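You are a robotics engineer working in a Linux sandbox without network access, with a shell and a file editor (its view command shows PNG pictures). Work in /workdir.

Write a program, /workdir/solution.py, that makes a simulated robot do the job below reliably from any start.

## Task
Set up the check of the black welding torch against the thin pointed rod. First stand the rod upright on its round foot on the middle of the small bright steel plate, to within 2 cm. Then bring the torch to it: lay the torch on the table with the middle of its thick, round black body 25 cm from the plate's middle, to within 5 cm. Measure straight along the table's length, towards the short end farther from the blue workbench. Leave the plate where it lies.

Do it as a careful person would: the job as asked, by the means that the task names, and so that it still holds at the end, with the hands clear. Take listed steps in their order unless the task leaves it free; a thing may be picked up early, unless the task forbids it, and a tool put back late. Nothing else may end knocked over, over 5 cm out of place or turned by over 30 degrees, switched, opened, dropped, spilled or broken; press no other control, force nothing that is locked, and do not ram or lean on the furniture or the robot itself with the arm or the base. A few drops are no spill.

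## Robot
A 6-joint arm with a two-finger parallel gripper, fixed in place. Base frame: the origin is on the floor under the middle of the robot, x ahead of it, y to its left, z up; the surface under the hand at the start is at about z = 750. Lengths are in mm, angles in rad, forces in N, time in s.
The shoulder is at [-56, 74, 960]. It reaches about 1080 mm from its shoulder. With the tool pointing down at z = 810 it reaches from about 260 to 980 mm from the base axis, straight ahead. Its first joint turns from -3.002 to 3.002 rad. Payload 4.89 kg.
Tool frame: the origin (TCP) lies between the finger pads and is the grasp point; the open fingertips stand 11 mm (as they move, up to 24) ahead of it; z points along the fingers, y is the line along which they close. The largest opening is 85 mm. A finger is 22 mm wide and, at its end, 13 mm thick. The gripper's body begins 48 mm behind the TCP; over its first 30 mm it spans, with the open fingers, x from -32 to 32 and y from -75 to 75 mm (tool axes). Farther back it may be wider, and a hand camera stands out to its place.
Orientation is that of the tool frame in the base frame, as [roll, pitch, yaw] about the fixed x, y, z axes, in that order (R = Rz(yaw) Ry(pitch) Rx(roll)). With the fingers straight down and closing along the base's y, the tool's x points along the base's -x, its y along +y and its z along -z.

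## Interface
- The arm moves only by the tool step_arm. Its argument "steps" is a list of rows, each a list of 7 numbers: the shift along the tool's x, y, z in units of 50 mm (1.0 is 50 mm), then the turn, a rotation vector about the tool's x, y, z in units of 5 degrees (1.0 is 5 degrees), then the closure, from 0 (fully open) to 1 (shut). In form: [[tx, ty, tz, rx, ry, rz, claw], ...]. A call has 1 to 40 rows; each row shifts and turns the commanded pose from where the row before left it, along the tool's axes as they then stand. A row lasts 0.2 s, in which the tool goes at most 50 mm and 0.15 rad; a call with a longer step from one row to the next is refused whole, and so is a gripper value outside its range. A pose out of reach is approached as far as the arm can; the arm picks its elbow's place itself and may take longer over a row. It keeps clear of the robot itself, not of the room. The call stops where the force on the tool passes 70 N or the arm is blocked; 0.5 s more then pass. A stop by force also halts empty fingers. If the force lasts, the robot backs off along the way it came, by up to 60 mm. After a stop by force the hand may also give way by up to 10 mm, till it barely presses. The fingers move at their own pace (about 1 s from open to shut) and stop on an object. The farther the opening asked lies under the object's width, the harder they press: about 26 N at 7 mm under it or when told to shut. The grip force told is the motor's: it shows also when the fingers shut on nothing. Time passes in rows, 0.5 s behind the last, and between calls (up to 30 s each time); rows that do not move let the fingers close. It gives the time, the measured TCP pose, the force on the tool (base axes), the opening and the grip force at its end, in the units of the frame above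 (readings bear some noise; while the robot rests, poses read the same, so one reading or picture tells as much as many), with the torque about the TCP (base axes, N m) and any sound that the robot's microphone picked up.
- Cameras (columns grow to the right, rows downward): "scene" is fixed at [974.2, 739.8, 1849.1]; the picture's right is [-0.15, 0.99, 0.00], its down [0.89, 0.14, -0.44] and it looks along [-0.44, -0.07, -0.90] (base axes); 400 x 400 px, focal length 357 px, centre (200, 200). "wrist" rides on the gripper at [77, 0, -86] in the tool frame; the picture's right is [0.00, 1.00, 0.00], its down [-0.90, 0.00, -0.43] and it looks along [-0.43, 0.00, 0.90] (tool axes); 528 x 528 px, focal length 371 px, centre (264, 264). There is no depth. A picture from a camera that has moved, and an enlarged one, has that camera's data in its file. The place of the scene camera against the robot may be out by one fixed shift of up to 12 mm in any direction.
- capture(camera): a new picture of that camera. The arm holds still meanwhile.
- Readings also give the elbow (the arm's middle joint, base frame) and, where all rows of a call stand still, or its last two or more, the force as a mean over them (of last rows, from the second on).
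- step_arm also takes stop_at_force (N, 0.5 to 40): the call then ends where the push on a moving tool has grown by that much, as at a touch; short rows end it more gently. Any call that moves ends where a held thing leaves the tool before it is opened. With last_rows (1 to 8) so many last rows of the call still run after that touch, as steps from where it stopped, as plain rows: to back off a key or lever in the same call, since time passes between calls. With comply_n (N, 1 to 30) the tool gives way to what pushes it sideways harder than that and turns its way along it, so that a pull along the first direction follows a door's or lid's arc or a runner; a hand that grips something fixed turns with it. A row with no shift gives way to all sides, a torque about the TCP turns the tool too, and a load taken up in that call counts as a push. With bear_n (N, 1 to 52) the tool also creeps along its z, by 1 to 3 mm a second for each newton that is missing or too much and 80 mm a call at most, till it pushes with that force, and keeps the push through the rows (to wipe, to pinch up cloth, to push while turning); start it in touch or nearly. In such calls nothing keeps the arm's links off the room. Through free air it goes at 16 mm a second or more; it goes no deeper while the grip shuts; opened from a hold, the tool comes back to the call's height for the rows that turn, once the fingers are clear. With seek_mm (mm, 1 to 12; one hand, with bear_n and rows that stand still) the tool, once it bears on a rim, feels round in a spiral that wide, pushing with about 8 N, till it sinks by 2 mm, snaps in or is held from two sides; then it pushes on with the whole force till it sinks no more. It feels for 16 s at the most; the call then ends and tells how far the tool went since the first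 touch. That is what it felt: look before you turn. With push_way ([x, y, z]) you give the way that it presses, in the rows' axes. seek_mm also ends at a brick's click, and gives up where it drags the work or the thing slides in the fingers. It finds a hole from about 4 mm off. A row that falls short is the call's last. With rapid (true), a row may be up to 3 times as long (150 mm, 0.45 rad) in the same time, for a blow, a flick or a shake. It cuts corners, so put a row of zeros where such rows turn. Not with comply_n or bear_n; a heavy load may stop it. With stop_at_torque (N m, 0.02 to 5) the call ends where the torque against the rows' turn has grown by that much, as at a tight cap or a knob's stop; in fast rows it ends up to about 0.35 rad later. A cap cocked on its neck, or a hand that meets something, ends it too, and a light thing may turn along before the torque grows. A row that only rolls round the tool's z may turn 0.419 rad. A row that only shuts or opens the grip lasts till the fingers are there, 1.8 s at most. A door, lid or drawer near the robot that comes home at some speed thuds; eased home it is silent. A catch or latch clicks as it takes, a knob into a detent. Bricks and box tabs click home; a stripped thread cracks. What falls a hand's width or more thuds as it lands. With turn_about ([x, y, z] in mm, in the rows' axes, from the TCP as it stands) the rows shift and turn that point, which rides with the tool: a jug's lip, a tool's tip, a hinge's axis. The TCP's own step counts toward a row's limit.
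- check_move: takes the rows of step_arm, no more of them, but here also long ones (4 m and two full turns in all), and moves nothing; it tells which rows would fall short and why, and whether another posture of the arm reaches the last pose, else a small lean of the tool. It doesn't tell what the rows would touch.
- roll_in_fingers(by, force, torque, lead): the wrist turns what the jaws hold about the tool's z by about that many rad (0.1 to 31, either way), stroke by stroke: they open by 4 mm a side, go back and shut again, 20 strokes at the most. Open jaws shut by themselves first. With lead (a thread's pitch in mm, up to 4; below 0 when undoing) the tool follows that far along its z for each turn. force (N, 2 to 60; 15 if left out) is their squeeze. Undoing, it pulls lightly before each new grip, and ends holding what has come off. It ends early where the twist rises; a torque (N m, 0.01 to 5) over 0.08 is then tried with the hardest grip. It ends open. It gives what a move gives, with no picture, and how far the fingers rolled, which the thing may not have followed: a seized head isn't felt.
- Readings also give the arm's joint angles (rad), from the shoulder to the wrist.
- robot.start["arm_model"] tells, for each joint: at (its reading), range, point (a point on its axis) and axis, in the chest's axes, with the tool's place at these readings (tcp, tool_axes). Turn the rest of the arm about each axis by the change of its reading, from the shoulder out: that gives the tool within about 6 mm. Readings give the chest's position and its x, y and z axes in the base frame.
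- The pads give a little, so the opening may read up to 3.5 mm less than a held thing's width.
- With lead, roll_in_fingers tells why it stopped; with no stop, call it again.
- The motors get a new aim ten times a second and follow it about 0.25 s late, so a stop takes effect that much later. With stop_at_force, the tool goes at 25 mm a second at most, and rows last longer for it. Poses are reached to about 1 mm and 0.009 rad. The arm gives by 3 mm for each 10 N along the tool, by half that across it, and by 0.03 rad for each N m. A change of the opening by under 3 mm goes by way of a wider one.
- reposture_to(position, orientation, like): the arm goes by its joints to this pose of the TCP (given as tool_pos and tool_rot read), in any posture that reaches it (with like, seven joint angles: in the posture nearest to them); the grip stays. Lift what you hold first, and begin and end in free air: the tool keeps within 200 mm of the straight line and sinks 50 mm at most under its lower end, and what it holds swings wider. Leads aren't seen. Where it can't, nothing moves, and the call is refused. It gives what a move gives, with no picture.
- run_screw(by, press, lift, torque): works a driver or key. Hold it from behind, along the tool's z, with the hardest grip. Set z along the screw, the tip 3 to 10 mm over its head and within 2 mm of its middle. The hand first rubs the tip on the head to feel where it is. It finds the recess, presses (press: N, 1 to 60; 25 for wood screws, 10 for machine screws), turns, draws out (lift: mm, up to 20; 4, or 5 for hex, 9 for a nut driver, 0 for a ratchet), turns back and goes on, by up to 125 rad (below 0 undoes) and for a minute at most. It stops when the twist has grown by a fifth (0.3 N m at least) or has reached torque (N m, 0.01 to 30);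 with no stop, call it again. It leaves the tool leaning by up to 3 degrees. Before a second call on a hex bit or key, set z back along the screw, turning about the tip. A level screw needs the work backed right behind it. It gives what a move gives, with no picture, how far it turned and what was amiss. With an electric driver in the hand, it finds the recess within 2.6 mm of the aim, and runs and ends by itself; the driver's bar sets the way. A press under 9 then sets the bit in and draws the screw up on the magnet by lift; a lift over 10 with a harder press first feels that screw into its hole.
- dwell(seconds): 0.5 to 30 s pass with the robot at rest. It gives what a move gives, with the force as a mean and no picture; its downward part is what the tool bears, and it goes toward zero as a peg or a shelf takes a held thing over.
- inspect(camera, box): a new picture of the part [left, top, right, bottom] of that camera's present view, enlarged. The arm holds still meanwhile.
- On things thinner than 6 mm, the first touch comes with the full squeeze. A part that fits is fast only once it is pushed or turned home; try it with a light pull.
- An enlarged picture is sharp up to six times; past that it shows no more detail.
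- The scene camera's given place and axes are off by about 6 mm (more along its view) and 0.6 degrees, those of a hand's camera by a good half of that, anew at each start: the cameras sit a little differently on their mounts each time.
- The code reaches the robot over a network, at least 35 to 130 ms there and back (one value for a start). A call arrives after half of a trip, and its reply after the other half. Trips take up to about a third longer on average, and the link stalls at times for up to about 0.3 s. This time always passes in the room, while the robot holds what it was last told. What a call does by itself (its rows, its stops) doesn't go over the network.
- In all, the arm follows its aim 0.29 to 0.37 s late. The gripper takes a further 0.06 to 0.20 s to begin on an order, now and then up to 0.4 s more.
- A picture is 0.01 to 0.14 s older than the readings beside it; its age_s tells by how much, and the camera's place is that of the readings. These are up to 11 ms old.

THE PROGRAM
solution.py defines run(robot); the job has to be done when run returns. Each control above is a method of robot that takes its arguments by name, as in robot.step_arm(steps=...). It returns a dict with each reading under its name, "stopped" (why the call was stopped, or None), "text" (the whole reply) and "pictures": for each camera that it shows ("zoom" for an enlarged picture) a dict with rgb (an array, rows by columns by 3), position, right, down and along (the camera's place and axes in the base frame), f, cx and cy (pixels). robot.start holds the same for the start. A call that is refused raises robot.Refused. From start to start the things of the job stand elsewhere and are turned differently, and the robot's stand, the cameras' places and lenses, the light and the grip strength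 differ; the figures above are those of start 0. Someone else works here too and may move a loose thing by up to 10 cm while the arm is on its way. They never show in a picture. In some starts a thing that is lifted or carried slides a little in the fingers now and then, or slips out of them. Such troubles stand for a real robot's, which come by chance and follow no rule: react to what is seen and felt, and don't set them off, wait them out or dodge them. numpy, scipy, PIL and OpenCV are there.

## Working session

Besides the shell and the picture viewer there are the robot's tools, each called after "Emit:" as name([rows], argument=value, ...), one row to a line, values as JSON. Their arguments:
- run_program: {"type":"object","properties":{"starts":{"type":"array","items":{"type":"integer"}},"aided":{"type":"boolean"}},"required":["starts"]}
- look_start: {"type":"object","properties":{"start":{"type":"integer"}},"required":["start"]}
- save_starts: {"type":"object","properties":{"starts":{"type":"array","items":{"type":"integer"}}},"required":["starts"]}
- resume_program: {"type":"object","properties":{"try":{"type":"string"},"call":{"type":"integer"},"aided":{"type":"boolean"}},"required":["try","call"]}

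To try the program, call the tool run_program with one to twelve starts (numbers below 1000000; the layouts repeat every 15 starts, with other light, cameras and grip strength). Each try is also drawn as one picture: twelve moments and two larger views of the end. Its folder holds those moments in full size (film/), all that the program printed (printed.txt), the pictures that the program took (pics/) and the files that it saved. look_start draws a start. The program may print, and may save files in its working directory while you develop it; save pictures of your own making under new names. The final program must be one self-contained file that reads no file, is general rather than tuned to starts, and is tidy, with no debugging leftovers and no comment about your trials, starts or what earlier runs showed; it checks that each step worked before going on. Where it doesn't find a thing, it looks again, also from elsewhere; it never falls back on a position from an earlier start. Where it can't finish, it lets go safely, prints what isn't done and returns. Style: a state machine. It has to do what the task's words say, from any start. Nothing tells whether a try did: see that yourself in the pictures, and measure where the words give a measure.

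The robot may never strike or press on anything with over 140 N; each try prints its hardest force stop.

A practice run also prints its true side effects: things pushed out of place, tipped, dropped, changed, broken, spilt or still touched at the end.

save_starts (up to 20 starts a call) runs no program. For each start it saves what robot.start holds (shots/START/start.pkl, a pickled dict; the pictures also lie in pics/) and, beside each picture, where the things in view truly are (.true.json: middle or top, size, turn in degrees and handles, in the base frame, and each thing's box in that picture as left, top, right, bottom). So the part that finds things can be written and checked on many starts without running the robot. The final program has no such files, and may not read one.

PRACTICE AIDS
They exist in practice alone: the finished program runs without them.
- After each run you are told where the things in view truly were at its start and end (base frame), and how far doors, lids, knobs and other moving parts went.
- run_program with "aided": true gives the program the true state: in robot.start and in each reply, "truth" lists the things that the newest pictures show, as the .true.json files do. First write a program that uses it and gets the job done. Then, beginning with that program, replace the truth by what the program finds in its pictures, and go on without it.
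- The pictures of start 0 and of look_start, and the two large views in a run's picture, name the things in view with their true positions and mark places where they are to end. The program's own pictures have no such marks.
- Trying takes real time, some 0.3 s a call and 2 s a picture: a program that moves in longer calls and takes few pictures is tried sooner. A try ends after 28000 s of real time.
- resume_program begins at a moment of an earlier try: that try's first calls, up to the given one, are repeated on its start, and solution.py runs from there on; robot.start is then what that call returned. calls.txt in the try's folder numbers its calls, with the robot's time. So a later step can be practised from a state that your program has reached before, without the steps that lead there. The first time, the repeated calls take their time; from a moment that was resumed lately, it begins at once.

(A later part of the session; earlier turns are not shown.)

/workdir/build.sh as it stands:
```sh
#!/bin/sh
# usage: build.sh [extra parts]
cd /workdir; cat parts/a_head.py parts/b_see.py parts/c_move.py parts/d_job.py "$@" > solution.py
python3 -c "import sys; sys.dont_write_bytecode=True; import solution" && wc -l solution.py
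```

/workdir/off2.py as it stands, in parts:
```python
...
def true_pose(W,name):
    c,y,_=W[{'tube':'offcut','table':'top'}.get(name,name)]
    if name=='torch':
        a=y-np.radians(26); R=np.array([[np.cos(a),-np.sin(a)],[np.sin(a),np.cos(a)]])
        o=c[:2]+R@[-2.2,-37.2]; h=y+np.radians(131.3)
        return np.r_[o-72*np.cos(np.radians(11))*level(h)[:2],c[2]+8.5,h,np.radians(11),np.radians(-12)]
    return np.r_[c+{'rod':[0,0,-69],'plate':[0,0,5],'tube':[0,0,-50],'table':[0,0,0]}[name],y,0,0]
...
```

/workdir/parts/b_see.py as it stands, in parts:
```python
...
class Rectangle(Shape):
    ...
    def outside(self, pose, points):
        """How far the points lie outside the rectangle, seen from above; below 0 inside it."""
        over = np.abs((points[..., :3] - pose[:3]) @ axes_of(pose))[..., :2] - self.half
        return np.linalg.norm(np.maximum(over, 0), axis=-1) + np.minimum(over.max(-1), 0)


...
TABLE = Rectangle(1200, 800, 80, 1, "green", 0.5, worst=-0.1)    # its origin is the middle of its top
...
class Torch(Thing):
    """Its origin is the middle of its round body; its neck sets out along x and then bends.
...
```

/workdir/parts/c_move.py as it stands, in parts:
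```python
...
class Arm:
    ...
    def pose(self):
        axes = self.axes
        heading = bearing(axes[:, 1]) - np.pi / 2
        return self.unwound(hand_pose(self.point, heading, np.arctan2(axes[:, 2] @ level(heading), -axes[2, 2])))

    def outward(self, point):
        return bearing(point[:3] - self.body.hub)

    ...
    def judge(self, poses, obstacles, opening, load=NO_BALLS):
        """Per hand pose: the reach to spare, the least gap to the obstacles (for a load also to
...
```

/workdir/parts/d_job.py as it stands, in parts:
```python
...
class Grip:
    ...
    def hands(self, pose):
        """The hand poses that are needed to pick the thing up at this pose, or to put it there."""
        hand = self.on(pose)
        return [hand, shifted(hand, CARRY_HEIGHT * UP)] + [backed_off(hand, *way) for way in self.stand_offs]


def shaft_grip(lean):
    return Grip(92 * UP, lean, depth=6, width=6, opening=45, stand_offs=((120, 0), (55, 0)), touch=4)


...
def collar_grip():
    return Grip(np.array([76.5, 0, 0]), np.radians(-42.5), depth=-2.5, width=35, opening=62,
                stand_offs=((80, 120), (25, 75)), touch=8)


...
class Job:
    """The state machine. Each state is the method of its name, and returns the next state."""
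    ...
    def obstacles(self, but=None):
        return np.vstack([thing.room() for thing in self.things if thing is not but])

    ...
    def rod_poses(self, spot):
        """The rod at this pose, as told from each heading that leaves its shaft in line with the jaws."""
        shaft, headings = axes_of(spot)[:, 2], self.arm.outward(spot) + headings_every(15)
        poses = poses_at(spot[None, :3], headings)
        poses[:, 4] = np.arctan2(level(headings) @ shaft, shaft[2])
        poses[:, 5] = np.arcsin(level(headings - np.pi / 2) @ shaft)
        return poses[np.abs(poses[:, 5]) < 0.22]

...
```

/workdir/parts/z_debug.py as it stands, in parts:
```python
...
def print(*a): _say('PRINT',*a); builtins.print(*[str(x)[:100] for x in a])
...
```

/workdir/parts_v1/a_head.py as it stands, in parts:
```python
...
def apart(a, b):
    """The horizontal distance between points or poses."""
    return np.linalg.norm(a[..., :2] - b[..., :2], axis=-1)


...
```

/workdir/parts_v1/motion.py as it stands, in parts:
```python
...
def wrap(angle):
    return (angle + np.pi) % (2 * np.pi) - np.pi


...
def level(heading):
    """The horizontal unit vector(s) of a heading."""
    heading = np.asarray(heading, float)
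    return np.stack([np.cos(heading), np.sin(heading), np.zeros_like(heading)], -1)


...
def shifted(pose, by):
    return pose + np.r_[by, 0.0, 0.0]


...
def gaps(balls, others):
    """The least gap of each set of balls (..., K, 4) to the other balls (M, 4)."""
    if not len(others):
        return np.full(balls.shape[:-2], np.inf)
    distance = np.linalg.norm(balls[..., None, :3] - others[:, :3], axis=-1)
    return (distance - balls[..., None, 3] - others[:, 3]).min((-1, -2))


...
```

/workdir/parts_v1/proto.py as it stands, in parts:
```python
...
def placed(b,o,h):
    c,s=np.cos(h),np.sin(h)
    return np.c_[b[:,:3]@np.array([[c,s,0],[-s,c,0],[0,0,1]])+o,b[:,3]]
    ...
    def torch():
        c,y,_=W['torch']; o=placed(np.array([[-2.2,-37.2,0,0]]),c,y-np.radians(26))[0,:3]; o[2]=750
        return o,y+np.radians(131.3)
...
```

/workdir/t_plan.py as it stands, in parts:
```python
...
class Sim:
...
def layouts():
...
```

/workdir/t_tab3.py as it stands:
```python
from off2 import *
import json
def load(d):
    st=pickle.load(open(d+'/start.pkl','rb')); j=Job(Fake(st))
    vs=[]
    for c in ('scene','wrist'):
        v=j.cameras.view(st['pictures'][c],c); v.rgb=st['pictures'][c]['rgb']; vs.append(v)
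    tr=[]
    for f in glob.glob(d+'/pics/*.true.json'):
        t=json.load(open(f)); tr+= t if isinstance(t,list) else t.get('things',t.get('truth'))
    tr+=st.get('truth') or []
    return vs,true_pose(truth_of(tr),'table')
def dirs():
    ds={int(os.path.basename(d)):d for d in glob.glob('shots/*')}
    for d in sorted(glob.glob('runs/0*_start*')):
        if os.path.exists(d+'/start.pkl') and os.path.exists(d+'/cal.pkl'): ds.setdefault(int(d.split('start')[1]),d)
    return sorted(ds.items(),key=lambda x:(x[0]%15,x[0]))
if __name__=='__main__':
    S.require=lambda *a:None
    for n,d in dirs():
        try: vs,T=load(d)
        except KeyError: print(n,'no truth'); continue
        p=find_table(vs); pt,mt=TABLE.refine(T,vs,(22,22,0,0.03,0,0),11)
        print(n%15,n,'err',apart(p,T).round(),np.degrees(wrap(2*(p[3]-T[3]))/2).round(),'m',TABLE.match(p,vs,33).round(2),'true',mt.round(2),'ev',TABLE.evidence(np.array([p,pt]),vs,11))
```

```bash
cd /workdir && cat t_plan.py && cat parts/z_debug.py parts/t_stage.py parts/k_edge.py parts/k_knock.py parts/t_go.py && cat ends.py score.py && (time timeout 500 python3 t_plan.py 10)
```

```text
"""dry-run the planning on true poses (optionally with things shifted at random), with a fake arm that goes where told"""
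from t_tab3 import *
class Sim:
    Refused=KeyError
    def __init__(s,start): s.start=start
    def check_move(s,**k): return ''
def dry(st,W,rng=None,verbose=True):
    j=Job(Sim(st)); a=j.arm; a.table=true_pose(W,'table'); a.reading=dict(st); out=[]; worst=[1e9]
    for t in j.things:
        try: t.pose=true_pose(W,t.name)
        except KeyError: pass
    j.torch.pose[4:]=Torch.pitch,Torch.rolls[0]
    if rng is not None:
        for _ in range(100):
            t=j.things[rng.integers(4)]
            if t.pose is None: continue
            p=shifted(t.pose,rng.uniform(50,100)*level(rng.uniform(0,7))); room=placed(t.balls,p)
            if gaps(room,j.obstacles(t))>15 and TABLE.outside(a.table,room).max()<-25: t.pose=p; out.append(f'moved {t.name}'); break
    j.away=level(a.table[3])*np.sign(level(a.table[3])@(j.torch.pose-j.plate.pose)[:3])
    def follow(poses,**k):
        poses=np.atleast_2d(poses); thing=j.held or j.target
        g=a.judge(poses,j.obstacles(thing),a.opening)[1].min(); worst[0]=min(worst[0],g)
        p=poses[-1]; a.reading=dict(a.reading,tool_pos=p[:3],tool_rot=Rotation.from_matrix(hand_axes(p)).as_euler('xyz'),opening=a.opening if not j.held else j.grip.width)
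    a.follow=follow; j.target=None
    def fingers(o): a.opening=o; a.reading['opening']=o or (6 if j.target is j.rod else 35); return a.reading['opening']
    a.set_fingers=fingers; a.weigh=lambda: j.held.weight if j.held and not j.down else 0; j.down=False
    j.cameras.look=lambda *x:[]; j.rod.track_in_hand=lambda *x:False
    for t in j.things: t.track=lambda *x:True
    sd=j.set_down
    def set_down():
        j.down=True; th=j.held; feel=a.feel; a.feel=lambda *x:a.slide(shifted(a.pose,-(15 if th is j.rod else 35)*UP),5); out.append(f'{th.name} lean {np.degrees(j.grip.lean):.0f} gap {worst[0]:.0f}'); sd(); a.feel=feel; j.down=False; worst[0]=1e9
    j.set_down=set_down; state=State.CHECK_ROD; S.print=lambda *x:None
    a.follow([hand_pose(a.table[:3]+440*UP,a.outward(a.table)+1.5,0.8)])
    try:
        for _ in range(14):
            j.target={'ROD':j.rod,'TORCH':j.torch}[state.name.split('_')[1]]
            state=getattr(j,state.name.lower())()
            if state is State.DONE: break
        else: out.append('LOOP')
    except Trouble as e: out.append(f'TROUBLE {state.name} {e}')
    return out
def layouts():
    L={}
    for d in sorted(glob.glob('runs/0*_start*')):
        n=int(d.split('start')[1])%15
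        if n in L or not os.path.exists(d+'/cal.pkl') or not os.path.exists(d+'/start.pkl'): continue
        try: R=Run(d)
        except Exception: continue
        if R.log and all(k in R.Ws[0] for k in('top','rod','plate','torch','offcut')): L[n]=(R.start,R.Ws[min(10,len(R.Ws)-1)])
    return L
if __name__=='__main__':
    L=layouts(); k=int(sys.argv[1]) if len(sys.argv)>1 else 0
    for n in sorted(L):
        t0=time.time(); print(n,dry(*L[n]),'%.0fs'%(time.time()-t0),flush=True)
        for r in range(k):
            o=dry(*L[n],np.random.default_rng(100*n+r))
            if any('TROUBLE' in x or 'LOOP' in x for x in o): print('    ',r,o,flush=True)


# ======================= development only =======================
import builtins, pickle, time, traceback
_OUT=[]; _LOG=[]; _W={}; _J={}
def _say(*a): _OUT.append(' '.join(str(x) for x in a))
def print(*a): _say('PRINT',*a); builtins.print(*[str(x)[:100] for x in a])
def _true(name):
    k={'tube':'offcut'}.get(name,name)
    if k not in _W: return None
    c,y,t=_W[k]
    if name=='torch':
        a=y-np.radians(26); R=np.array([[np.cos(a),-np.sin(a)],[np.sin(a),np.cos(a)]])
        o=c[:2]+R@[-2.2,-37.2]; h=y+np.radians(131.3)
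        return np.r_[o-72*np.cos(np.radians(11))*level(h)[:2],c[2]+8.5,h]
    return np.r_[c+{'rod':[0,0,-69],'plate':[0,0,5],'tube':[0,0,-50]}[name],y]
class _Spy:
    def __init__(s,r): s.r=r; s.start=r.start; s.Refused=r.Refused; s.n=0; s.note(r.start,'start')
    def note(s,rep,tag):
        for t in rep.get('truth') or []:
            n=t['name'].split()[-1]; c=np.array(t.get('centre',t.get('top')),float)
            held=_J.get('j') and _J['j'].held and _J['j'].held.name==n
            if n in _W and n!='nozzle' and not held and (np.linalg.norm(c-_W[n][0])>4 or abs(t.get('tilt',0)-_W[n][2])>3): _say(f'      truth: {n} {_W[n][0]}->{c} yaw {t["yaw"]} tilt {t.get("tilt")}')
            _W[n]=(c,np.radians(t['yaw']),t.get('tilt',0))
    def __getattr__(s,name):
        def call(**k):
            rep=getattr(s.r,name)(**k); s.n+=1; s.note(rep,name)
            if name in('capture','inspect'):
                pic=list(rep['pictures'].values())[0]
                _LOG.append((f"{s.n}_{_J.get('state')}"+('_zoom' if k['camera']=='scene' else ''),pic,{q:v for q,v in _J['j'].arm.reading.items() if q!='pictures'},rep.get('truth') or []))
            elif name=='check_move':
                if 'short' in rep['text']: _say('    check_move',rep['text'][:150])
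            elif name=='dwell': _say(f'    #{s.n} weigh {-rep["mean force"][2]:.1f} z {rep["tool_pos"][2]} open {rep["opening"]}')
            else:
                extra=[l for l in rep['text'].split('\n') if 'sound' in l.lower() or 'heard' in l.lower() or 'out of reach' in l]
                _say(f'    #{s.n} t={rep["clock"]} rows {len(k["steps"])} ->',rep['tool_pos'],'open',rep['opening'],'F',rep['wrist_force'],(rep['stopped'] or '')[:70],*extra)
            return rep
        return call
def _wrap_thing(fn):
    orig=getattr(Thing,fn,None) or getattr(Rod,fn)
    def f(self,*a,**k):
        _J['m']=[]; t0=time.process_time(); old=self.pose; r=orig(self,*a,**k); T=_true(self.name); e=''
        if T is not None and self.pose is not None:
            c=self.pose[:3]+(69*(axes_of(self.pose)[:,2]-UP) if self.name=='rod' else 0)
            e=f'err {np.round(c-T[:3])}'+(f' {np.degrees(wrap(self.pose[3]-T[3])):.0f}deg' if self.name=='torch' else '')+(f' tilt {np.degrees(np.arccos(axes_of(self.pose)[2,2])):.0f}/{_W["rod"][2]}' if self.name=='rod' else '')
            if np.linalg.norm(c-T[:3])>8: e+=' BAD'
        _say(f'  {fn} {self.name} {r} m={np.round(_J["m"],2)}',None if self.pose is None else np.round(np.r_[self.pose[:3],np.degrees(self.pose[3:])]),e,f'{time.process_time()-t0:.1f}s')
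        return r
    setattr(Thing if hasattr(Thing,fn) else Rod,fn,f)
for _f in ('find','track','track_in_hand'): _wrap_thing(_f)
_refine=Shape.refine
def _r(self,*a):
    p,m=_refine(self,*a); _J.setdefault('m',[]).append(m)
    if self is TABLE: _say('  table',np.round(p,2),round(m,2),_W.get('top'))
    return p,m
Shape.refine=_r
_we=workbench_evidence
def workbench_evidence(*a):
    e=_we(*a); _say('  bench',round(float(e),4)); return e
def _wrap_state(n):
    orig=getattr(Job,n)
    def f(self):
        _J['state']=n; _say('STATE',n); _J.setdefault('states',[]).append(n); return orig(self)
    setattr(Job,n,f)
for _s in State:
    if hasattr(Job,_s.name.lower()): _wrap_state(_s.name.lower())
def run(robot):
    np.set_printoptions(suppress=True,linewidth=200)
    pickle.dump(robot.start,open('start.pkl','wb'))
    j=_J['j']=Job(_Spy(robot))
    try:
        (globals().get('_test') or Job.run)(j)
    except Exception:
        _say(traceback.format_exc()); builtins.print(traceback.format_exc()[-400:])
    finally:
        pickle.dump(_LOG,open('log.pkl','wb')); pickle.dump((j.cameras.errors,j.arm.table[2]),open('cal.pkl','wb'))
        open('out.txt','w').write('\n'.join(_OUT)+'\n')
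        builtins.print(len(_J.get('states',[])),'states;',sum('BAD' in l for l in _OUT),'BAD; cpu',round(time.process_time()))

def _knock(job, rng):
    arm=job.arm; rod=job.rod.pose
    for _ in range(40):
        h=rng.uniform(-np.pi,np.pi)
        if gaps(np.array([[*(rod[:3]+w*level(h)),30] for w in range(0,200,20)]),job.obstacles(job.rod))>10 and TABLE.outside(arm.table,rod[:3]+170*level(h))<-40: break
    hh=arm.outward(rod)
    a=hand_pose(rod[:3]+135*UP-45*level(h),hh,0); b=hand_pose(rod[:3]+125*UP+40*level(h),hh,0); c=hand_pose(rod[:3]+100*UP+130*level(h),hh,0)
    arm.set_fingers(0); arm.go(shifted(a,90*UP),job.obstacles()); arm.slide(a,20); arm.feel(b,10,25); arm.feel(c,10,25); arm.slide(shifted(arm.pose,100*UP),20)
    _say('knocked towards',np.degrees(h))
def _edge(job, rng):
    job.pick_rod(); p=job.plate.pose; d=unit((job.arm.point-p[:3])*[1,1,0]); out=rng.uniform(2,16)
    w=next(w for w in range(200) if Plate.shape.outside(p,p[:3]+w*d)>out)
    goal=job.best_rod_pose(job.grip,thing_pose(p[:3]+w*d)); job.carry(shifted(goal,20*UP))
    _say('dropped outside by',out); job.arm.set_fingers(45); job.set_down()
def _stage(job):
    rng=np.random.default_rng(int(abs(job.robot.start['pictures']['scene']['f'])*1000))
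    job.find_table()
    while job.survey() is State.SURVEY: pass
    job.check_rod(); _KIND(job,rng)
_KIND=_edge
_KIND=_knock
def _test(job):
    _stage(job); _say('STAGED'); job.run()
from off2 import *
import re
for d in sorted(sum((glob.glob(a) for a in sys.argv[1:]),[])):
    try: L=pickle.load(open(d+'/log.pkl','rb'))
    except Exception: continue
    seq=[];W={}
    for l in L:
        W.update(truth_of(l[3]))
        t={x['name'].split()[-1]:x for x in l[3]}
        if 'torch' in t: seq.append((l[0],t['torch'],t.get('nozzle')))
    if 'top' not in W or not seq: continue
    f=lambda s:f"z{s[1]['centre'][2]:.0f} t{s[1]['tilt']} y{s[1]['yaw']:.0f} n{s[2]['centre'][2] if s[2] else 0:.0f}"
    held=[s for s in seq if 'place_torch' in s[0]]
    if not held: continue
    T=true_pose(W,'torch'); tb=true_pose(W,'table'); loc=(T[:3]-tb[:3])@axes_of(tb)
    o=open(d+'/out.txt').read(); o=o[o.rfind('STATE pick_torch'):]
    zs=re.findall(r'rows 1 -> \[[^\]]*, ([\d.]+)\]',o)
    print(d[5:].ljust(13),f(seq[0]),'|',f(held[-1]),'|',f(seq[-1]),'| moved',np.round(np.array(seq[-1][1]['centre'])-held[-1][1]['centre'])[:2],'table xy',loc[:2].round(),zs[:2])
from off2 import *
for d in sorted(sum((glob.glob(a) for a in sys.argv[1:]),[])):
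    L=pickle.load(open(d+'/log.pkl','rb')); W={}
    for l in L: W.update(truth_of(l[3]))
    try:
        P,T,R=(true_pose(W,n) for n in ('plate','torch','rod')); ax=level(W['top'][1])
        print(d[5:].ljust(14),f'rod {apart(P,R):.0f} mm tilt {W["rod"][2]}  torch along {(T-P)[:3]@ax:.0f} across {(T-P)[:3]@np.cross(UP,ax):.0f}')
    except KeyError as e: print(d,e)
0 ['rod lean 57 gap 54', 'torch lean -42 gap 85'] 2s
1 ['rod lean 35 gap 77', 'torch lean -42 gap 77'] 2s
2 ['rod lean 35 gap 61', 'torch lean -42 gap 53'] 2s
3 ['rod lean 52 gap 38', 'torch lean -42 gap 85'] 3s
     0 ['moved plate', 'TROUBLE PICK_ROD the rod cannot be brought to the plate']
     1 ['moved plate', 'TROUBLE PICK_ROD the rod cannot be brought to the plate']
4 ['rod lean 25 gap 67', 'torch lean -42 gap 85'] 2s
5 ['rod lean 52 gap 43', 'torch lean -42 gap 85'] 2s
6 ['rod lean 35 gap 72', 'torch lean -42 gap 85'] 1s
7 ['rod lean 35 gap 55', 'torch lean -42 gap 54'] 1s
     7 ['moved torch', 'rod lean 35 gap 55', 'TROUBLE PICK_TORCH the torch cannot be reached']
8 ['rod lean 35 gap 55', 'torch lean -42 gap 76'] 3s
9 ['rod lean 45 gap 88', 'torch lean -42 gap 85'] 2s
10 ['rod lean 35 gap 65', 'torch lean -42 gap 30'] 5s
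11 ['rod lean 35 gap 50', 'torch lean -42 gap 85'] 3s
12 ['rod lean 25 gap 65', 'torch lean -42 gap 64'] 3s
13 ['rod lean 35 gap 73', 'torch lean -42 gap 72'] 1s
14 ['rod lean 35 gap 51', 'torch lean -42 gap 85'] 2s
real	6m3.439s
user	6m0.841s
sys	0m0.295s
```

```bash
cd /workdir && cat > t_p2.py <<'EOF'
from t_plan import *
L=layouts()
for n,r in ((3,0),(3,1),(7,7)):
    st,W=L[n]; rng=np.random.default_rng(100*n+r)
    j=Job(Sim(st)); a=j.arm; a.table=true_pose(W,'table')
    for t in j.things: t.pose=true_pose(W,t.name)
    j.torch.pose[4:]=Torch.pitch,Torch.rolls[0]
    print(n,r,'hub',a.body.hub, {t.name:(t.pose[:2].round(),round(apart(t.pose,a.body.hub))) for t in j.things})
    for _ in range(100):
        t=j.things[rng.integers(4)]
        p=shifted(t.pose,rng.uniform(50,100)*level(rng.uniform(0,7))); room=placed(t.balls,p)
        if gaps(room,j.obstacles(t))>15 and TABLE.outside(a.table,room).max()<-25: t.pose=p; break
    print('   moved',t.name,t.pose.round(2),apart(t.pose,a.body.hub))
    if t.name=='plate':
        for lean in (35,45,52,57,62,70,78):
            g=shaft_grip(np.radians(lean))
            for spot in (j.rod.pose,j.plate.pose):
                res=[tuple(round(v.min()) for v in a.judge(g.hands(p),j.obstacles(j.rod),g.opening)) for p in j.rod_poses(spot)]
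                print('   ',lean,max(res),end='')
            print()
    else:
        g=collar_grip(); print([v.round() for v in a.judge(g.hands(t.pose),j.obstacles(t),g.opening)], np.degrees(wrap(t.pose[3]-a.outward(t.pose))))
EOF
python3 t_p2.py; ./build.sh parts/z_debug.py
```

```text
3 0 hub [ 60.   0. 960.] {'plate': (array([ 159., 1049.]), 1054), 'torch': (array([758., 470.]), 841), 'rod': (array([358., 625.]), 692), 'tube': (array([133., 405.]), 412)}
   moved plate [  89.93 1085.23  760.     -0.79    0.      0.  ] 1085.6427679324931
    35 (358, 75, 77)    35 (-41, 36, 87)
    45 (386, 36, 78)    45 (-16, 15, 88)
    52 (396, 13, 62)    52 (-5, -1, 72)
    57 (399, 2, 50)    57 (-1, 20, 60)
    62 (399, -3, 39)    62 (1, 17, 49)
    70 (391, 1, 4)    70 (-2, -22, 15)
    78 (374, 6, -34)    78 (-12, -63, -23)
3 1 hub [ 60.   0. 960.] {'plate': (array([ 159., 1049.]), 1054), 'torch': (array([758., 470.]), 841), 'rod': (array([358., 625.]), 692), 'tube': (array([133., 405.]), 412)}
   moved plate [ 113.42 1088.04  760.     -0.79    0.      0.  ] 1089.3478748457824
    35 (358, 75, 77)    35 (-45, 36, 87)
    45 (386, 36, 78)    45 (-20, 15, 88)
    52 (396, 13, 62)    52 (-9, 0, 72)
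    57 (399, 2, 50)    57 (-4, -12, 60)
    62 (399, -3, 39)    62 (-3, -9, 49)
    70 (391, 1, 4)    70 (-6, -43, 15)
    78 (374, 6, -34)    78 (-16, -61, -23)
7 7 hub [ 59.7   0.1 960. ] {'plate': (array([141., 957.]), 960), 'torch': (array([793., 434.]), 852), 'rod': (array([288., 645.]), 684), 'tube': (array([328., 399.]), 481)}
   moved torch [715.73 414.65 797.5    2.75   0.2   -0.24] 776.0318242368412
[array([245., 250., 265., 259.]), array([-18.,  -2., 114.,  37.]), array([ 15.,  50., 138., 105.])] 125.01049681463562
1255 solution.py
```

Emit:
run_program(starts=[59,60,61,62,63,64], aided=true)

```text
start 59: the program ran to its end; ended at 193 s after 101 calls; force stops 0; side effects: none; picture: runs/029_start59/film.png
truly, at the start (base frame, mm): thin pointed rod middle [336.0, 606.0, 819.0], turned -148.0 degrees; bright test plate middle [179.0, 989.0, 755.0], turned -45.0 degrees; welding torch middle [695.0, 534.0, 789.0], turned 26.0 degrees; welding table top top [283.0, 636.0, 750.0], turned -45.0 degrees
truly, at the end (base frame, mm): thin pointed rod middle [181.0, 989.0, 829.0], turned -131.0 degrees; bright test plate middle [179.0, 989.0, 755.0], turned -45.0 degrees; welding torch middle [268.0, 833.0, 789.0], turned 57.0 degrees; welding table top top [283.0, 636.0, 750.0], turned -45.0 degrees; gas nozzle middle [107.0, 828.0, 761.0], turned 57.0 degrees; tube offcut middle [245.0, 386.0, 800.0], turned -45.0 degrees
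The rod stands on the middle of the plate, and the torch lies 25 cm from it.
11 states; 0 BAD; cpu 60

start 60: the program ran to its end; ended at 191 s after 101 calls; force stops 0; side effects: none; picture: runs/029_start60/film.png
truly, at the start (base frame, mm): thin pointed rod middle [390.0, 683.0, 819.0], turned -45.0 degrees; bright test plate middle [208.0, 1025.0, 755.0], turned -45.0 degrees; welding torch middle [695.0, 605.0, 789.0], turned 26.0 degrees; welding table top top [283.0, 707.0, 750.0], turned -45.0 degrees; tube offcut middle [223.0, 435.0, 800.0], turned -45.0 degrees; gas nozzle middle [553.0, 683.0, 761.0], turned 26.0 degrees
truly, at the end (base frame, mm): thin pointed rod middle [207.0, 1024.0, 829.0], turned -73.0 degrees; bright test plate middle [208.0, 1025.0, 755.0], turned -45.0 degrees; welding torch middle [295.0, 872.0, 789.0], turned 57.0 degrees; welding table top top [283.0, 707.0, 750.0], turned -45.0 degrees; gas nozzle middle [133.0, 868.0, 761.0], turned 57.0 degrees; tube offcut middle [223.0, 435.0, 800.0], turned -45.0 degrees
The rod stands on the middle of the plate, and the torch lies 25 cm from it.
11 states; 0 BAD; cpu 58

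start 61: the program ran to its end; ended at 194 s after 99 calls; force stops 0; side effects: none; picture: runs/029_start61/film.png
truly, at the start (base frame, mm): thin pointed rod middle [667.0, 295.0, 819.0], turned -29.0 degrees; bright test plate middle [535.0, 610.0, 755.0], turned -90.0 degrees; welding torch middle [869.0, -114.0, 789.0], turned -19.0 degrees; welding table top top [650.0, 250.0, 750.0], turned -90.0 degrees
truly, at the end (base frame, mm): thin pointed rod middle [536.0, 610.0, 829.0], turned 2.0 degrees; bright test plate middle [535.0, 610.0, 755.0], turned -90.0 degrees; welding torch middle [504.0, 444.0, 789.0], turned 2.0 degrees; welding table top top [650.0, 250.0, 750.0], turned -90.0 degrees; tube offcut middle [332.0, 100.0, 800.0], turned -90.0 degrees; gas nozzle middle [407.0, 574.0, 761.0], turned 2.0 degrees
The rod stands on the middle of the plate, and the torch lies 25 cm from it.
11 states; 0 BAD; cpu 60

start 62: the program ran to its end; ended at 339 s after 191 calls; force stops 0; side effects: none; picture: runs/029_start62/film.png
truly, at the start (base frame, mm): thin pointed rod middle [259.0, 653.0, 819.0], turned 29.0 degrees; bright test plate middle [120.0, 773.0, 755.0], turned -45.0 degrees; welding torch middle [695.0, 534.0, 789.0], turned 26.0 degrees; welding table top top [283.0, 636.0, 750.0], turned -45.0 degrees; tube offcut middle [176.0, 361.0, 800.0], turned -45.0 degrees
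truly, at the end (base frame, mm): thin pointed rod middle [120.0, 773.0, 829.0], turned 41.0 degrees; bright test plate middle [120.0, 773.0, 755.0], turned -45.0 degrees; welding torch middle [211.0, 636.0, 789.0], turned 48.0 degrees; tube offcut middle [176.0, 361.0, 800.0], turned -45.0 degrees; gas nozzle middle [51.0, 656.0, 761.0], turned 48.0 degrees
PLACE_ROD: the arm did not get there (stopped in row 6: the force on the tool changed by as much as 
PICK_ROD: the rod does not hang free
The rod stands on the middle of the plate, and the torch lies 25 cm from it.
20 states; 0 BAD; cpu 126

start 63: the program ran to its end; ended at 284 s after 149 calls; force stops 0; side effects: none; picture: runs/029_start63/film.png
truly, at the start (base frame, mm): thin pointed rod middle [358.0, 625.0, 819.0], turned 21.0 degrees; bright test plate middle [160.0, 1049.0, 755.0], turned -45.0 degrees; welding torch middle [695.0, 534.0, 789.0], turned 26.0 degrees; welding table top top [283.0, 636.0, 750.0], turned -45.0 degrees; gas nozzle middle [553.0, 612.0, 761.0], turned 26.0 degrees
truly, at the end (base frame, mm): thin pointed rod middle [161.0, 1047.0, 829.0], turned 10.0 degrees; bright test plate middle [160.0, 1049.0, 755.0], turned -45.0 degrees; welding torch middle [248.0, 901.0, 789.0], turned 58.0 degrees; welding table top top [283.0, 636.0, 750.0], turned -45.0 degrees; gas nozzle middle [86.0, 892.0, 761.0], turned 58.0 degrees
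PLACE_ROD: the arm did not get there (stopped in row 6: the force on the tool changed by as much as 
solution.py:1222: RuntimeWarning: invalid value encountered in arccos
  e=f'err {np.round(c-T[:3])}'+(f' {np.degrees(wrap(self.pose[3]-T[3])):.0f}deg' if self.name=='torch' else '')+(f' tilt {np.degrees(np.arccos(axes_of(self.pose)[2,2])):.0f}/{_W["rod"][2]}' if self.name=='rod' else '')
The rod stands on the middle of the plate, and the torch lies 25 cm from it.
16 states; 0 BAD; cpu 95

start 64: the program ran to its end; ended at 193 s after 105 calls; force stops 0; side effects: none; picture: runs/029_start64/film.png
truly, at the start (base frame, mm): thin pointed rod middle [498.0, 136.0, 819.0], turned -131.0 degrees; bright test plate middle [746.0, 511.0, 755.0], turned -90.0 degrees; welding torch middle [819.0, -164.0, 789.0], turned -19.0 degrees; welding table top top [600.0, 200.0, 750.0], turned -90.0 degrees; tube offcut middle [330.0, 11.0, 800.0], turned -90.0 degrees; gas nozzle middle [774.0, -9.0, 761.0], turned -19.0 degrees
truly, at the end (base frame, mm): thin pointed rod middle [745.0, 511.0, 829.0], turned -106.0 degrees; bright test plate middle [746.0, 511.0, 755.0], turned -90.0 degrees; welding torch middle [699.0, 335.0, 789.0], turned 9.0 degrees; welding table top top [600.0, 200.0, 750.0], turned -90.0 degrees; gas nozzle middle [586.0, 451.0, 761.0], turned 9.0 degrees
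The rod stands on the middle of the plate, and the torch lies 25 cm from it.
11 states; 4 BAD; cpu 59
```

```bash
cd /workdir && python3 score.py 'runs/029*'; cut -c1-220 runs/029_start62/out.txt | sed -n 20,150p; grep -n "BAD\|truth" runs/029_start64/out.txt | cut -c1-200
```

```text
029_start59    rod 2 mm tilt 0  torch along 251 across -2
029_start60    rod 1 mm tilt 0  torch along 248 across -1
029_start61    rod 1 mm tilt 0  torch along 251 across 0
029_start62    rod 0 mm tilt 1  torch along 245 across 0
029_start63    rod 2 mm tilt 1  torch along 244 across 4
029_start64    rod 1 mm tilt 0  torch along 256 across -6
STATE pick_rod
    #28 t=52.3 rows 3 -> [238.7, 584.4, 944.6] open 85.1 F [0.1, -0.6, -0.9] 
  track rod True m=[0.7 0.7] [259. 652. 750.  73.   0.   0.] err [-0. -1.  0.] tilt 0/0 0.3s
    #31 t=54.5 rows 4 -> [248.6, 618.2, 893.6] open 45.3 F [0.1, 1.1, -0.2] 
  track rod True m=[0.67 0.67] [259. 652. 750.  73.   0.   0.] err [ 0. -1.  0.] tilt 0/0 0.2s
    #34 t=58.3 rows 12 -> [257.6, 648.8, 847.3] open 45.3 F [-0.1, -0.3, -0.3] 
    #35 t=60.1 rows 1 -> [257.4, 648.9, 847.3] open 5.4 F [-1.4, 1.6, -0.5] 
    #36 t=62.2 rows 7 -> [261.5, 660.5, 853.0] open 5.4 F [1.0, -0.4, -1.0] 
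    #37 t=64.0 rows 5 -> [258.1, 648.7, 880.7] open 5.4 F [0.0, -0.9, -1.9] 
    #38 weigh 1.0 z 880.7 open 5.4
STATE place_rod
  track plate True m=[0.79 0.79] [120. 771. 760. 135.   0.   0.] err [-0. -2.  0.] 0.1s
  track torch False m=[0.   0.15] [756. 471. 798. 158.  12. -14.] err [-2.  1.  0.] 0deg 1.8s
  track tube False m=[0.   0.18] [176. 361. 750.   0.   0.   0.] err [-0. -0.  0.] 0.0s
  track_in_hand rod True m=[0.65] [260. 654. 778.  73.  -1.   0.] err [ 1. -0.  1.] tilt 1/1 0.3s
    #42 t=73.2 rows 15 -> [186.6, 599.7, 889.3] open 5.4 F [-0.2, -0.2, -0.9] stopped in row 6: the force on the tool changed by as much as was aske
PRINT PLACE_ROD: the arm did not get there (stopped in row 6: the force on the tool changed by as much as was asked; the commanded pose now lies on the row's line, as far along as the tool got)
STATE recover
    #43 weigh 0.9 z 889.4 open 5.4
    #44 t=75.8 rows 40 -> [186.7, 600.6, 889.3] open 5.4 F [-0.3, 0.9, 0.5] stopped in row 3: the force on the tool changed by as much as was aske
    #45 weigh 0.2 z 888.9 open 5.4
    #46 t=78.8 rows 1 -> [186.6, 600.0, 888.9] open 44.8 F [0.0, -0.6, 0.4] 
    #47 t=80.4 rows 4 -> [179.0, 569.7, 934.1] open 44.8 F [-1.0, 0.0, 0.2] 
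    #48 t=82.2 rows 5 -> [171.0, 534.0, 988.1] open 44.8 F [-0.1, -0.6, -0.6] 
STATE survey
    #50 t=86.7 rows 18 -> [337.4, 582.5, 1189.3] open 84.8 F [-0.4, 0.7, -1.1] 
    #54 t=90.3 rows 12 -> [309.0, 437.6, 1193.6] open 84.8 F [-0.4, 0.1, 0.5] 
    #58 t=92.7 rows 6 -> [148.1, 599.0, 1189.2] open 84.8 F [-0.1, 1.0, 0.1] 
    #62 t=95.2 rows 6 -> [-11.4, 689.3, 1191.9] open 84.8 F [0.2, -0.3, -0.1] 
    #66 t=98.9 rows 12 -> [232.8, 683.9, 1191.6] open 84.8 F [-0.6, 1.4, 0.4] 
  table [284.   635.   749.84   2.36   0.     0.  ] 0.64 (array([283., 636., 750.]), np.float64(-0.7853981633974483), 0)
  find plate True m=[0.91] [120. 770. 760. 135.   0.   0.] err [-0. -3. -0.] 4.3s
  find torch True m=[0.64] [753. 470. 797. 157.  12. -14.] err [-5.  1. -0.] -1deg 8.6s
  find rod True m=[0.58] [189. 609. 750. 135.   0.   0.] err [ 0. -1. -0.] tilt 0/0 6.3s
  find tube True m=[0.83] [177. 360. 750.   0.   0.   0.] err [ 1. -1. -0.] 0.7s
STATE check_rod
    #70 t=130.3 rows 9 -> [188.4, 503.5, 1044.7] open 84.8 F [0.0, -0.7, 0.5] 
  track plate True m=[0.85 0.85] [120. 772. 760. 135.   0.   0.] err [-0. -1. -0.] 0.2s
  track rod True m=[0.64 0.64] [189. 608. 750. 135.   0.   0.] err [ 0. -2. -0.] tilt 0/0 0.3s
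STATE pick_rod
    #74 t=134.6 rows 4 -> [173.8, 539.0, 945.7] open 84.8 F [0.5, 0.4, 0.4] 
  track rod True m=[0.64 0.64] [189. 609. 750.  78.   0.   0.] err [ 0. -1. -0.] tilt 0/0 0.3s
    #77 t=136.9 rows 4 -> [183.0, 573.8, 892.3] open 44.9 F [0.2, -0.2, 1.0] 
  track rod True m=[0.7 0.7] [189. 609. 750.  78.   0.   0.] err [ 0. -1. -0.] tilt 0/0 0.4s
    #80 t=140.8 rows 12 -> [189.7, 605.1, 845.8] open 44.9 F [-0.4, -0.4, 0.8] 
    #81 t=142.6 rows 1 -> [188.5, 605.4, 845.7] open 5.6 F [-1.7, 1.1, -0.1] 
    #82 t=144.8 rows 7 -> [191.1, 617.6, 850.2] open 5.6 F [0.5, 0.2, -0.7] 
    #83 t=146.6 rows 5 -> [189.6, 606.3, 876.8] open 5.6 F [1.2, 6.6, -12.2] 
    #84 weigh 12.1 z 876.8 open 5.6
PRINT PICK_ROD: the rod does not hang free
STATE recover
    #85 weigh 12.3 z 876.8 open 5.6
    #86 t=151.3 rows 34 -> [189.6, 606.2, 876.7] open 5.6 F [0.8, 0.7, 0.3] stopped in row 7: the force on the tool changed by as much as was aske
    #87 weigh -0.1 z 876.7 open 5.6
    #88 t=154.3 rows 1 -> [189.6, 605.1, 876.8] open 44.7 F [-0.2, 0.3, -0.5] 
    #89 t=155.9 rows 4 -> [183.0, 575.2, 921.8] open 44.7 F [0.8, -0.4, 0.7] 
    #90 t=157.7 rows 5 -> [174.9, 539.6, 975.9] open 44.7 F [0.5, 0.0, -0.1] 
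STATE survey
    #92 t=162.4 rows 19 -> [395.1, 456.3, 1189.6] open 84.9 F [0.4, 1.3, 0.2] 
    #96 t=166.3 rows 13 -> [369.2, 319.3, 1190.3] open 84.9 F [-0.5, -0.6, 1.0] 
    #100 t=168.8 rows 6 -> [202.7, 479.5, 1190.7] open 84.9 F [0.7, 0.6, -0.2] 
    #104 t=171.3 rows 6 -> [44.9, 641.3, 1189.5] open 84.9 F [0.3, 0.0, -0.5] 
    #108 t=175.0 rows 12 -> [289.1, 567.7, 1190.1] open 84.9 F [0.6, 0.6, 0.2] 
  table [284.   638.   749.65   2.36   0.     0.  ] 0.64 (array([283., 636., 750.]), np.float64(-0.7853981633974483), 0)
  find plate True m=[0.9] [119. 773. 760. 135.   0.   0.] err [-1.  0. -0.] 4.4s
  find torch True m=[0.67] [756. 471. 797. 158.  12. -14.] err [-2.  2. -0.] 0deg 9.0s
  find rod True m=[0.56] [192. 615. 750. 135.   0.   0.] err [ 1. -0. -0.] tilt 0/0 6.1s
  find tube True m=[0.83] [177. 361. 750.   0.   0.   0.] err [ 1. -0. -0.] 0.7s
STATE check_rod
    #112 t=208.6 rows 12 -> [140.4, 520.1, 1047.8] open 84.9 F [-0.2, 0.0, -0.6] 
  track plate True m=[0.85 0.85] [120. 772. 760. 135.   0.   0.] err [ 0. -1. -0.] 0.1s
  track rod True m=[0.65 0.65] [191. 614. 750. 135.   0.   0.] err [-0. -1. -0.] tilt 0/0 0.2s
STATE pick_rod
    #116 t=211.9 rows 4 -> [175.0, 543.4, 944.8] open 84.9 F [0.2, -0.1, 0.8] 
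  track rod True m=[0.67 0.67] [191. 615. 750.  78.   0.   0.] err [ 0. -0. -0.] tilt 0/0 0.2s
    #119 t=214.0 rows 4 -> [184.9, 580.5, 891.1] open 44.8 F [0.0, -0.6, 0.8] 
  track rod True m=[0.7 0.7] [191. 615. 750.  78.   0.   0.] err [ 0. -0. -0.] tilt 0/0 0.2s
    #122 t=217.5 rows 11 -> [189.3, 611.6, 845.9] open 44.8 F [0.9, -0.2, 0.2] 
    #123 t=219.3 rows 1 -> [190.5, 611.1, 846.0] open 5.7 F [3.4, 0.4, 0.3] 
    #124 t=221.5 rows 7 -> [191.5, 624.6, 851.3] open 5.7 F [0.1, -0.8, -0.9] 
    #125 t=223.3 rows 5 -> [191.0, 611.1, 881.3] open 5.7 F [-0.9, -0.6, -0.5] 
    #126 weigh 0.8 z 881.5 open 5.7
STATE place_rod
  track plate True m=[0.86 0.86] [119. 773. 760. 135.   0.   0.] err [-1.  0. -0.] 0.1s
  track torch False m=[0.   0.09] [756. 471. 797. 158.  12. -14.] err [-2.  2. -0.] 0deg 1.4s
  track tube False m=[0.   0.08] [177. 361. 750.   0.   0.   0.] err [ 1. -0. -0.] 0.0s
  track_in_hand rod True m=[0.69] [192. 618. 785.  78.  -2.   0.] err [-0.  0. -0.] tilt 2/2 0.2s
    #130 t=233.9 rows 8 -> [53.9, 675.1, 881.4] open 5.7 F [0.0, 0.5, -1.5] 
  track plate True m=[0.85 0.85] [119. 772. 760. 135.   0.   0.] err [-1. -1. -0.] 0.1s
  track torch False m=[0.   0.03] [756. 471. 797. 158.  12. -14.] err [-2.  2. -0.] 0deg 1.3s
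  track tube False m=[0. 0.] [177. 361. 750.   0.   0.   0.] err [ 1. -0. -0.] 0.0s
  track_in_hand rod True m=[0.75] [ 55. 677. 781.  85.   1.   0.] err [ 1. -0.  0.] tilt 1/0 0.2s
    #134 t=241.4 rows 6 -> [119.1, 767.9, 878.2] open 5.7 F [-0.1, 0.7, -1.4] 
  track plate True m=[0.8 0.8] [119. 772. 760. 135.   0.   0.] err [-1. -1. -0.] 0.1s
  track torch False m=[0. 0.] [756. 471. 797. 158.  12. -14.] err [-2.  2. -0.] 0deg 1.3s
  track tube False m=[0. 0.] [177. 361. 750.   0.   0.   0.] err [ 1. -0. -0.] 0.0s
  track_in_hand rod True m=[0.75] [118. 772. 773.  86.  -0.   0.] err [-1.  0.  0.] tilt 0/1 0.2s
    #138 t=244.4 rows 1 -> [119.8, 769.0, 880.0] open 5.7 F [0.6, -0.7, -1.1] 
    #139 weigh 1.2 z 879.9 open 5.7
    #140 t=248.8 rows 36 -> [120.0, 769.7, 865.4] open 5.7 F [-0.7, 2.8, -2.4] stopped in row 12: the force on the tool changed by as much as was ask
    #141 weigh 2.5 z 865.4 open 5.7
    #142 t=251.4 rows 2 -> [120.0, 769.8, 865.4] open 5.7 F [0.2, 0.4, 2.6] 
    #143 weigh -2.5 z 865.4 open 5.7
    #144 t=254.3 rows 1 -> [119.7, 769.5, 864.1] open 45.1 F [-0.7, 0.8, 0.4] 
    #145 t=255.9 rows 4 -> [117.2, 738.3, 909.8] open 45.1 F [-0.4, 0.4, 0.5] 
    #146 t=257.7 rows 5 -> [115.8, 705.0, 964.3] open 45.1 F [0.0, -0.4, 0.8] 
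STATE check_rod
    #148 t=259.4 rows 4 -> [78.6, 671.8, 1057.4] open 84.9 F [0.9, -0.1, 0.2] 
  track plate True m=[0.86 0.86] [119. 772. 760. 135.   0.   0.] err [-1. -1. -0.] 0.1s
  track rod True m=[0.75 0.75] [120. 773. 760.  86.   0.   0.] err [ 0. -0. -0.] tilt 0/1 0.2s
STATE check_torch
    #152 t=263.7 rows 14 -> [654.7, 439.9, 1092.7] open 84.9 F [-0.2, 0.3, -0.5] 
  track torch True m=[0.66 0.66] [757. 470. 797. 157.  12. -14.] err [-1.  0. -0.] -0deg 1.6s
STATE pick_torch
    #156 t=271.1 rows 23 -> [630.4, 525.3, 947.3] open 84.9 F [0.0, 0.0, 0.0] 
  track torch True m=[0.66 0.66] [757. 469. 797. 157.  12. -14.] err [-1. -0. -0.] 0deg 1.6s
    #159 t=274.8 rows 5 -> [671.1, 504.1, 870.5] open 61.7 F [0.0, 0.5, 0.3] 
  track torch True m=[0.63 0.63] [757. 470. 797. 158.  12. -14.] err [-1.  0. -0.] 1deg 2.3s
    #162 t=282.1 rows 19 -> [688.4, 496.6, 781.7] open 61.7 F [-0.5, -0.5, 0.1] 
    #163 t=283.7 rows 1 -> [687.9, 497.3, 781.8] open 35.5 F [-0.9, 2.8, 0.6] 
    #164 t=285.5 rows 5 -> [689.7, 496.9, 814.3] open 35.5 F [0.3, 0.6, -13.0] 
    #165 weigh 12.6 z 814.4 open 35.5
STATE place_torch
  track plate True m=[0.67 0.67] [119. 773. 760. 135.   0.   0.] err [-1.  0. -0.] 0.1s
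  track rod True m=[0.59 0.59] [119. 774. 760.  86.   0.   0.] err [-1.  1. -0.] tilt 0/1 0.3s
  track tube True m=[0.57 0.57] [175. 361. 750.   0.   0.   0.] err [-1. -0. -0.] 0.0s
    #169 t=308.0 rows 24 -> [222.7, 596.9, 816.5] open 36.4 F [-0.6, -0.3, -12.2] 
  track plate True m=[0.67 0.67] [119. 773. 760. 135.   0.   0.] err [-1.  0. -0.] 0.2s
  track rod True m=[0.62 0.62] [120. 773. 760.  86.   0.   0.] err [-0. -0. -0.] tilt 0/1 0.3s
  track tube False m=[0.1  0.24] [175. 361. 750.   0.   0.   0.] err [-1. -0. -0.] 0.0s
    #172 weigh 12.6 z 816.6 open 36.4
13:  find torch True m=[0.68] [ 813. -247.  797.  112.   12.  -14.] err [-4.  7. -0.] -1deg BAD 9.5s
32:  track torch True m=[0.5 0.5] [ 811. -248.  797.  111.   12.  -14.] err [-7.  6. -0.] -1deg BAD 1.5s
37:  track torch False m=[0.   0.01] [ 811. -248.  797.  111.   12.  -14.] err [-7.  6. -0.] -1deg BAD 1.5s
42:  track torch False m=[0. 0.] [ 811. -248.  797.  111.   12.  -14.] err [-7.  6. -0.] -1deg BAD 1.4s
88:      truth: torch [691. 328. 794.]->[699. 335. 789.] yaw 9.0 tilt 92
```

```bash
cd /workdir && cut -c1-220 runs/029_start63/out.txt | sed -n 25,100p
```

```text
    #34 t=60.4 rows 11 -> [354.6, 618.1, 844.9] open 45.0 F [-0.6, 0.5, 0.3] 
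    #35 t=62.2 rows 1 -> [356.3, 617.8, 845.1] open 6.0 F [4.4, -0.5, -0.3] 
    #36 t=64.4 rows 7 -> [356.6, 628.7, 849.8] open 6.0 F [0.1, 0.5, -0.2] 
    #37 t=66.2 rows 5 -> [356.0, 619.3, 880.5] open 6.0 F [0.8, -0.7, -0.8] 
    #38 weigh 1.0 z 880.3 open 6.0
STATE place_rod
  track plate True m=[0.75 0.75] [ 160. 1049.  759.  135.    0.    0.] err [-0. -0. -1.] 0.1s
  track torch True m=[0.4 0.4] [758. 468. 797. 159.  12. -14.] err [-0. -2. -1.] 1deg 1.4s
  track tube True m=[0.61 0.61] [133. 402. 749.   0.   0.   0.] err [ 0. -2. -1.] 0.0s
  track_in_hand rod True m=[0.63] [357. 627. 783.  79.  -2.   0.] err [-0. -2. -2.] tilt 2/1 0.2s
    #42 t=75.1 rows 22 -> [293.9, 697.4, 881.8] open 5.6 F [-0.2, -0.2, -0.4] stopped in row 6: the force on the tool changed by as much as was aske
PRINT PLACE_ROD: the arm did not get there (stopped in row 6: the force on the tool changed by as much as was asked; the commanded pose now lies on the row's line, as far along as the tool got)
STATE recover
    #43 weigh 0.4 z 881.8 open 5.6
    #44 t=77.7 rows 38 -> [294.5, 696.0, 881.7] open 5.6 F [-0.1, 0.4, 0.8] stopped in row 3: the force on the tool changed by as much as was aske
    #45 weigh 0.0 z 881.7 open 5.6
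    #46 t=80.7 rows 1 -> [295.1, 695.7, 881.9] open 44.7 F [-0.1, -0.2, 0.3] 
    #47 t=82.3 rows 4 -> [288.5, 654.1, 915.8] open 44.7 F [-1.3, -0.6, -0.4] 
    #48 t=84.2 rows 5 -> [279.5, 603.4, 954.4] open 44.7 F [0.7, 0.1, 0.1] 
STATE survey
    #50 t=88.9 rows 19 -> [337.3, 573.7, 1190.5] open 84.9 F [0.2, 0.2, -0.2] 
    #54 t=92.7 rows 12 -> [309.3, 430.6, 1190.6] open 84.9 F [0.1, 0.5, -1.0] 
    #58 t=95.2 rows 6 -> [147.9, 595.6, 1187.4] open 84.9 F [0.6, 1.1, -0.5] 
    #62 t=97.7 rows 6 -> [-10.3, 682.5, 1190.5] open 84.9 F [-0.4, -0.5, -0.4] 
    #66 t=101.5 rows 12 -> [233.2, 677.1, 1190.5] open 84.9 F [-0.2, 0.1, 0.2] 
  table [284.   633.   750.77   2.36   0.     0.  ] 0.65 (array([283., 636., 750.]), np.float64(-0.7853981633974483), 0)
  find plate True m=[0.89] [ 159. 1048.  761.  135.    0.    0.] err [-1. -1.  1.] 5.5s
  find torch True m=[0.66] [754. 469. 798. 157.  12. -14.] err [-4. -0.  1.] -1deg 7.4s
  find rod True m=[0.68] [293. 695. 751. 135.   0.   0.] err [-3. -4.  1.] tilt 0/0 6.6s
  find tube True m=[0.85] [132. 403. 751.   0.   0.   0.] err [-1. -1.  1.] 0.9s
STATE check_rod
    #70 t=133.4 rows 10 -> [280.4, 588.4, 1048.0] open 84.9 F [-0.3, 0.3, -0.8] 
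  track plate True m=[0.75 0.75] [ 161. 1047.  761.  134.    0.    0.] err [ 1. -2.  1.] 0.1s
  track rod True m=[0.67 0.67] [295. 695. 751. 135.   0.   0.] err [-1. -4.  1.] tilt 0/0 0.3s
STATE pick_rod
    #74 t=138.2 rows 7 -> [316.2, 590.9, 910.6] open 84.9 F [0.0, -0.6, 0.8] 
  track rod True m=[0.47 0.47] [295. 696. 751. 101.   0.   0.] err [-1. -3.  1.] tilt 0/0 0.3s
    #77 t=140.6 rows 4 -> [305.8, 646.2, 876.7] open 44.8 F [0.0, -0.6, 0.4] 
  track rod True m=[0.52 0.52] [296. 695. 751. 101.   0.   0.] err [-0. -4.  1.] tilt 0/0 0.3s
    #80 t=144.5 rows 12 -> [296.8, 692.4, 844.6] open 44.8 F [-0.1, -0.3, 0.6] 
    #81 t=146.3 rows 1 -> [297.0, 692.4, 844.5] open 5.7 F [0.5, -0.1, -0.3] 
    #82 t=148.6 rows 7 -> [294.2, 701.9, 851.0] open 5.7 F [-0.4, 0.3, -0.8] 
    #83 t=150.3 rows 5 -> [295.8, 691.5, 880.4] open 5.7 F [-0.6, -0.3, -1.4] 
    #84 weigh 1.0 z 880.5 open 5.7
STATE place_rod
  track plate True m=[0.63 0.63] [ 162. 1044.  761.  134.    0.    0.] err [ 2. -5.  1.] 0.2s
  track torch True m=[0.33 0.39] [ 754.  467.  798.  162.   12. -166.] err [-4. -2.  1.] 4deg 2.1s
  track tube False m=[0.   0.27] [132. 403. 751.   0.   0.   0.] err [-1. -1.  1.] 0.0s
  track_in_hand rod True m=[0.72] [294. 698. 780. 101.  -1.   0.] err [-1. -1. -0.] tilt 1/1 0.3s
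    #88 t=168.8 rows 17 -> [94.7, 945.4, 888.6] open 5.7 F [-0.2, -0.2, -0.9] 
  track plate True m=[0.75 0.75] [ 159. 1045.  761.  135.    0.    0.] err [-1. -4.  1.] 0.2s
  track torch False m=[0.   0.13] [ 754.  467.  798.  162.   12. -166.] err [-4. -2.  1.] 4deg 1.9s
  track tube False m=[0. 0.] [132. 403. 751.   0.   0.   0.] err [-1. -1.  1.] 0.0s
  track_in_hand rod True m=[0.8] [ 94. 950. 788.  84.   0.   0.] err [-1. -1.  0.] tilt 0/0 0.4s
    #92 t=177.3 rows 6 -> [158.6, 1038.9, 881.6] open 5.7 F [-0.1, -0.7, -0.6] 
  track plate True m=[0.71 0.71] [ 160. 1045.  761.  135.    0.    0.] err [-0. -4.  1.] 0.1s
  track torch False m=[0. 0.] [ 754.  467.  798.  162.   12. -166.] err [-4. -2.  1.] 4deg 1.7s
  track tube False m=[0. 0.] [132. 403. 751.   0.   0.   0.] err [-1. -1.  1.] 0.0s
  track_in_hand rod True m=[0.67] [ 159. 1043.  782.   84.    0.    0.] err [ 0. -1.  1.] tilt 0/1 0.3s
    #96 t=181.1 rows 1 -> [158.8, 1040.2, 874.6] open 5.7 F [0.4, 0.1, -0.3] 
    #97 weigh 1.0 z 874.8 open 5.7
    #98 t=185.6 rows 33 -> [160.6, 1041.0, 860.1] open 5.7 F [-0.5, 1.0, -1.2] stopped in row 12: the force on the tool changed by as much as was ask
    #99 weigh 0.2 z 860.1 open 5.7
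    #100 t=188.6 rows 1 -> [159.7, 1041.4, 860.2] open 45.0 F [-0.9, -0.6, 0.1] 
    #101 t=190.2 rows 4 -> [156.3, 996.5, 890.8] open 45.0 F [-0.1, -1.1, -0.3] 
    #102 t=192.0 rows 5 -> [149.6, 940.2, 925.3] open 45.0 F [0.2, -1.0, -0.2] 
STATE check_rod
    #104 t=193.9 rows 5 -> [181.1, 878.5, 1020.9] open 84.9 F [0.4, -0.2, 0.6] 
  track plate True m=[0.86 0.86] [ 160. 1047.  761.  136.    0.    0.] err [-0. -2.  1.] 0.1s
  track rod True m=[0.58 0.58] [ 160. 1045.  761.   85.    0.    0.] err [-1. -2.  1.] tilt nan/1 0.2s
STATE check_torch
    #108 t=199.8 rows 16 -> [677.5, 384.3, 1095.6] open 84.9 F [-0.8, -0.5, -0.5] 
  track torch True m=[0.51 0.58] [755. 469. 798. 156.  12. -14.] err [-3. -1.  1.] -1deg 1.7s
STATE pick_torch
    #112 t=206.8 rows 20 -> [626.1, 529.0, 950.2] open 84.9 F [0.3, -0.6, 0.1] 
  track torch True m=[0.55 0.56] [755. 469. 798. 157.  12. -14.] err [-3. -1.  1.] -0deg 1.6s
```

```bash
cd /workdir && ./build.sh parts/z_debug.py parts/t_stage.py parts/k_edge.py parts/t_go.py; grep -H "truth:" runs/0{15,16,19,22,29}*/out.txt | awk '{print $3}' | sort | uniq -c;  grep -H "truth:" runs/0{15,16,19,22,29}*/out.txt | grep -v "truth: torch.*->.*789" | cut -c1-150 | head -40
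```

```text
1278 solution.py
      2 torch
```

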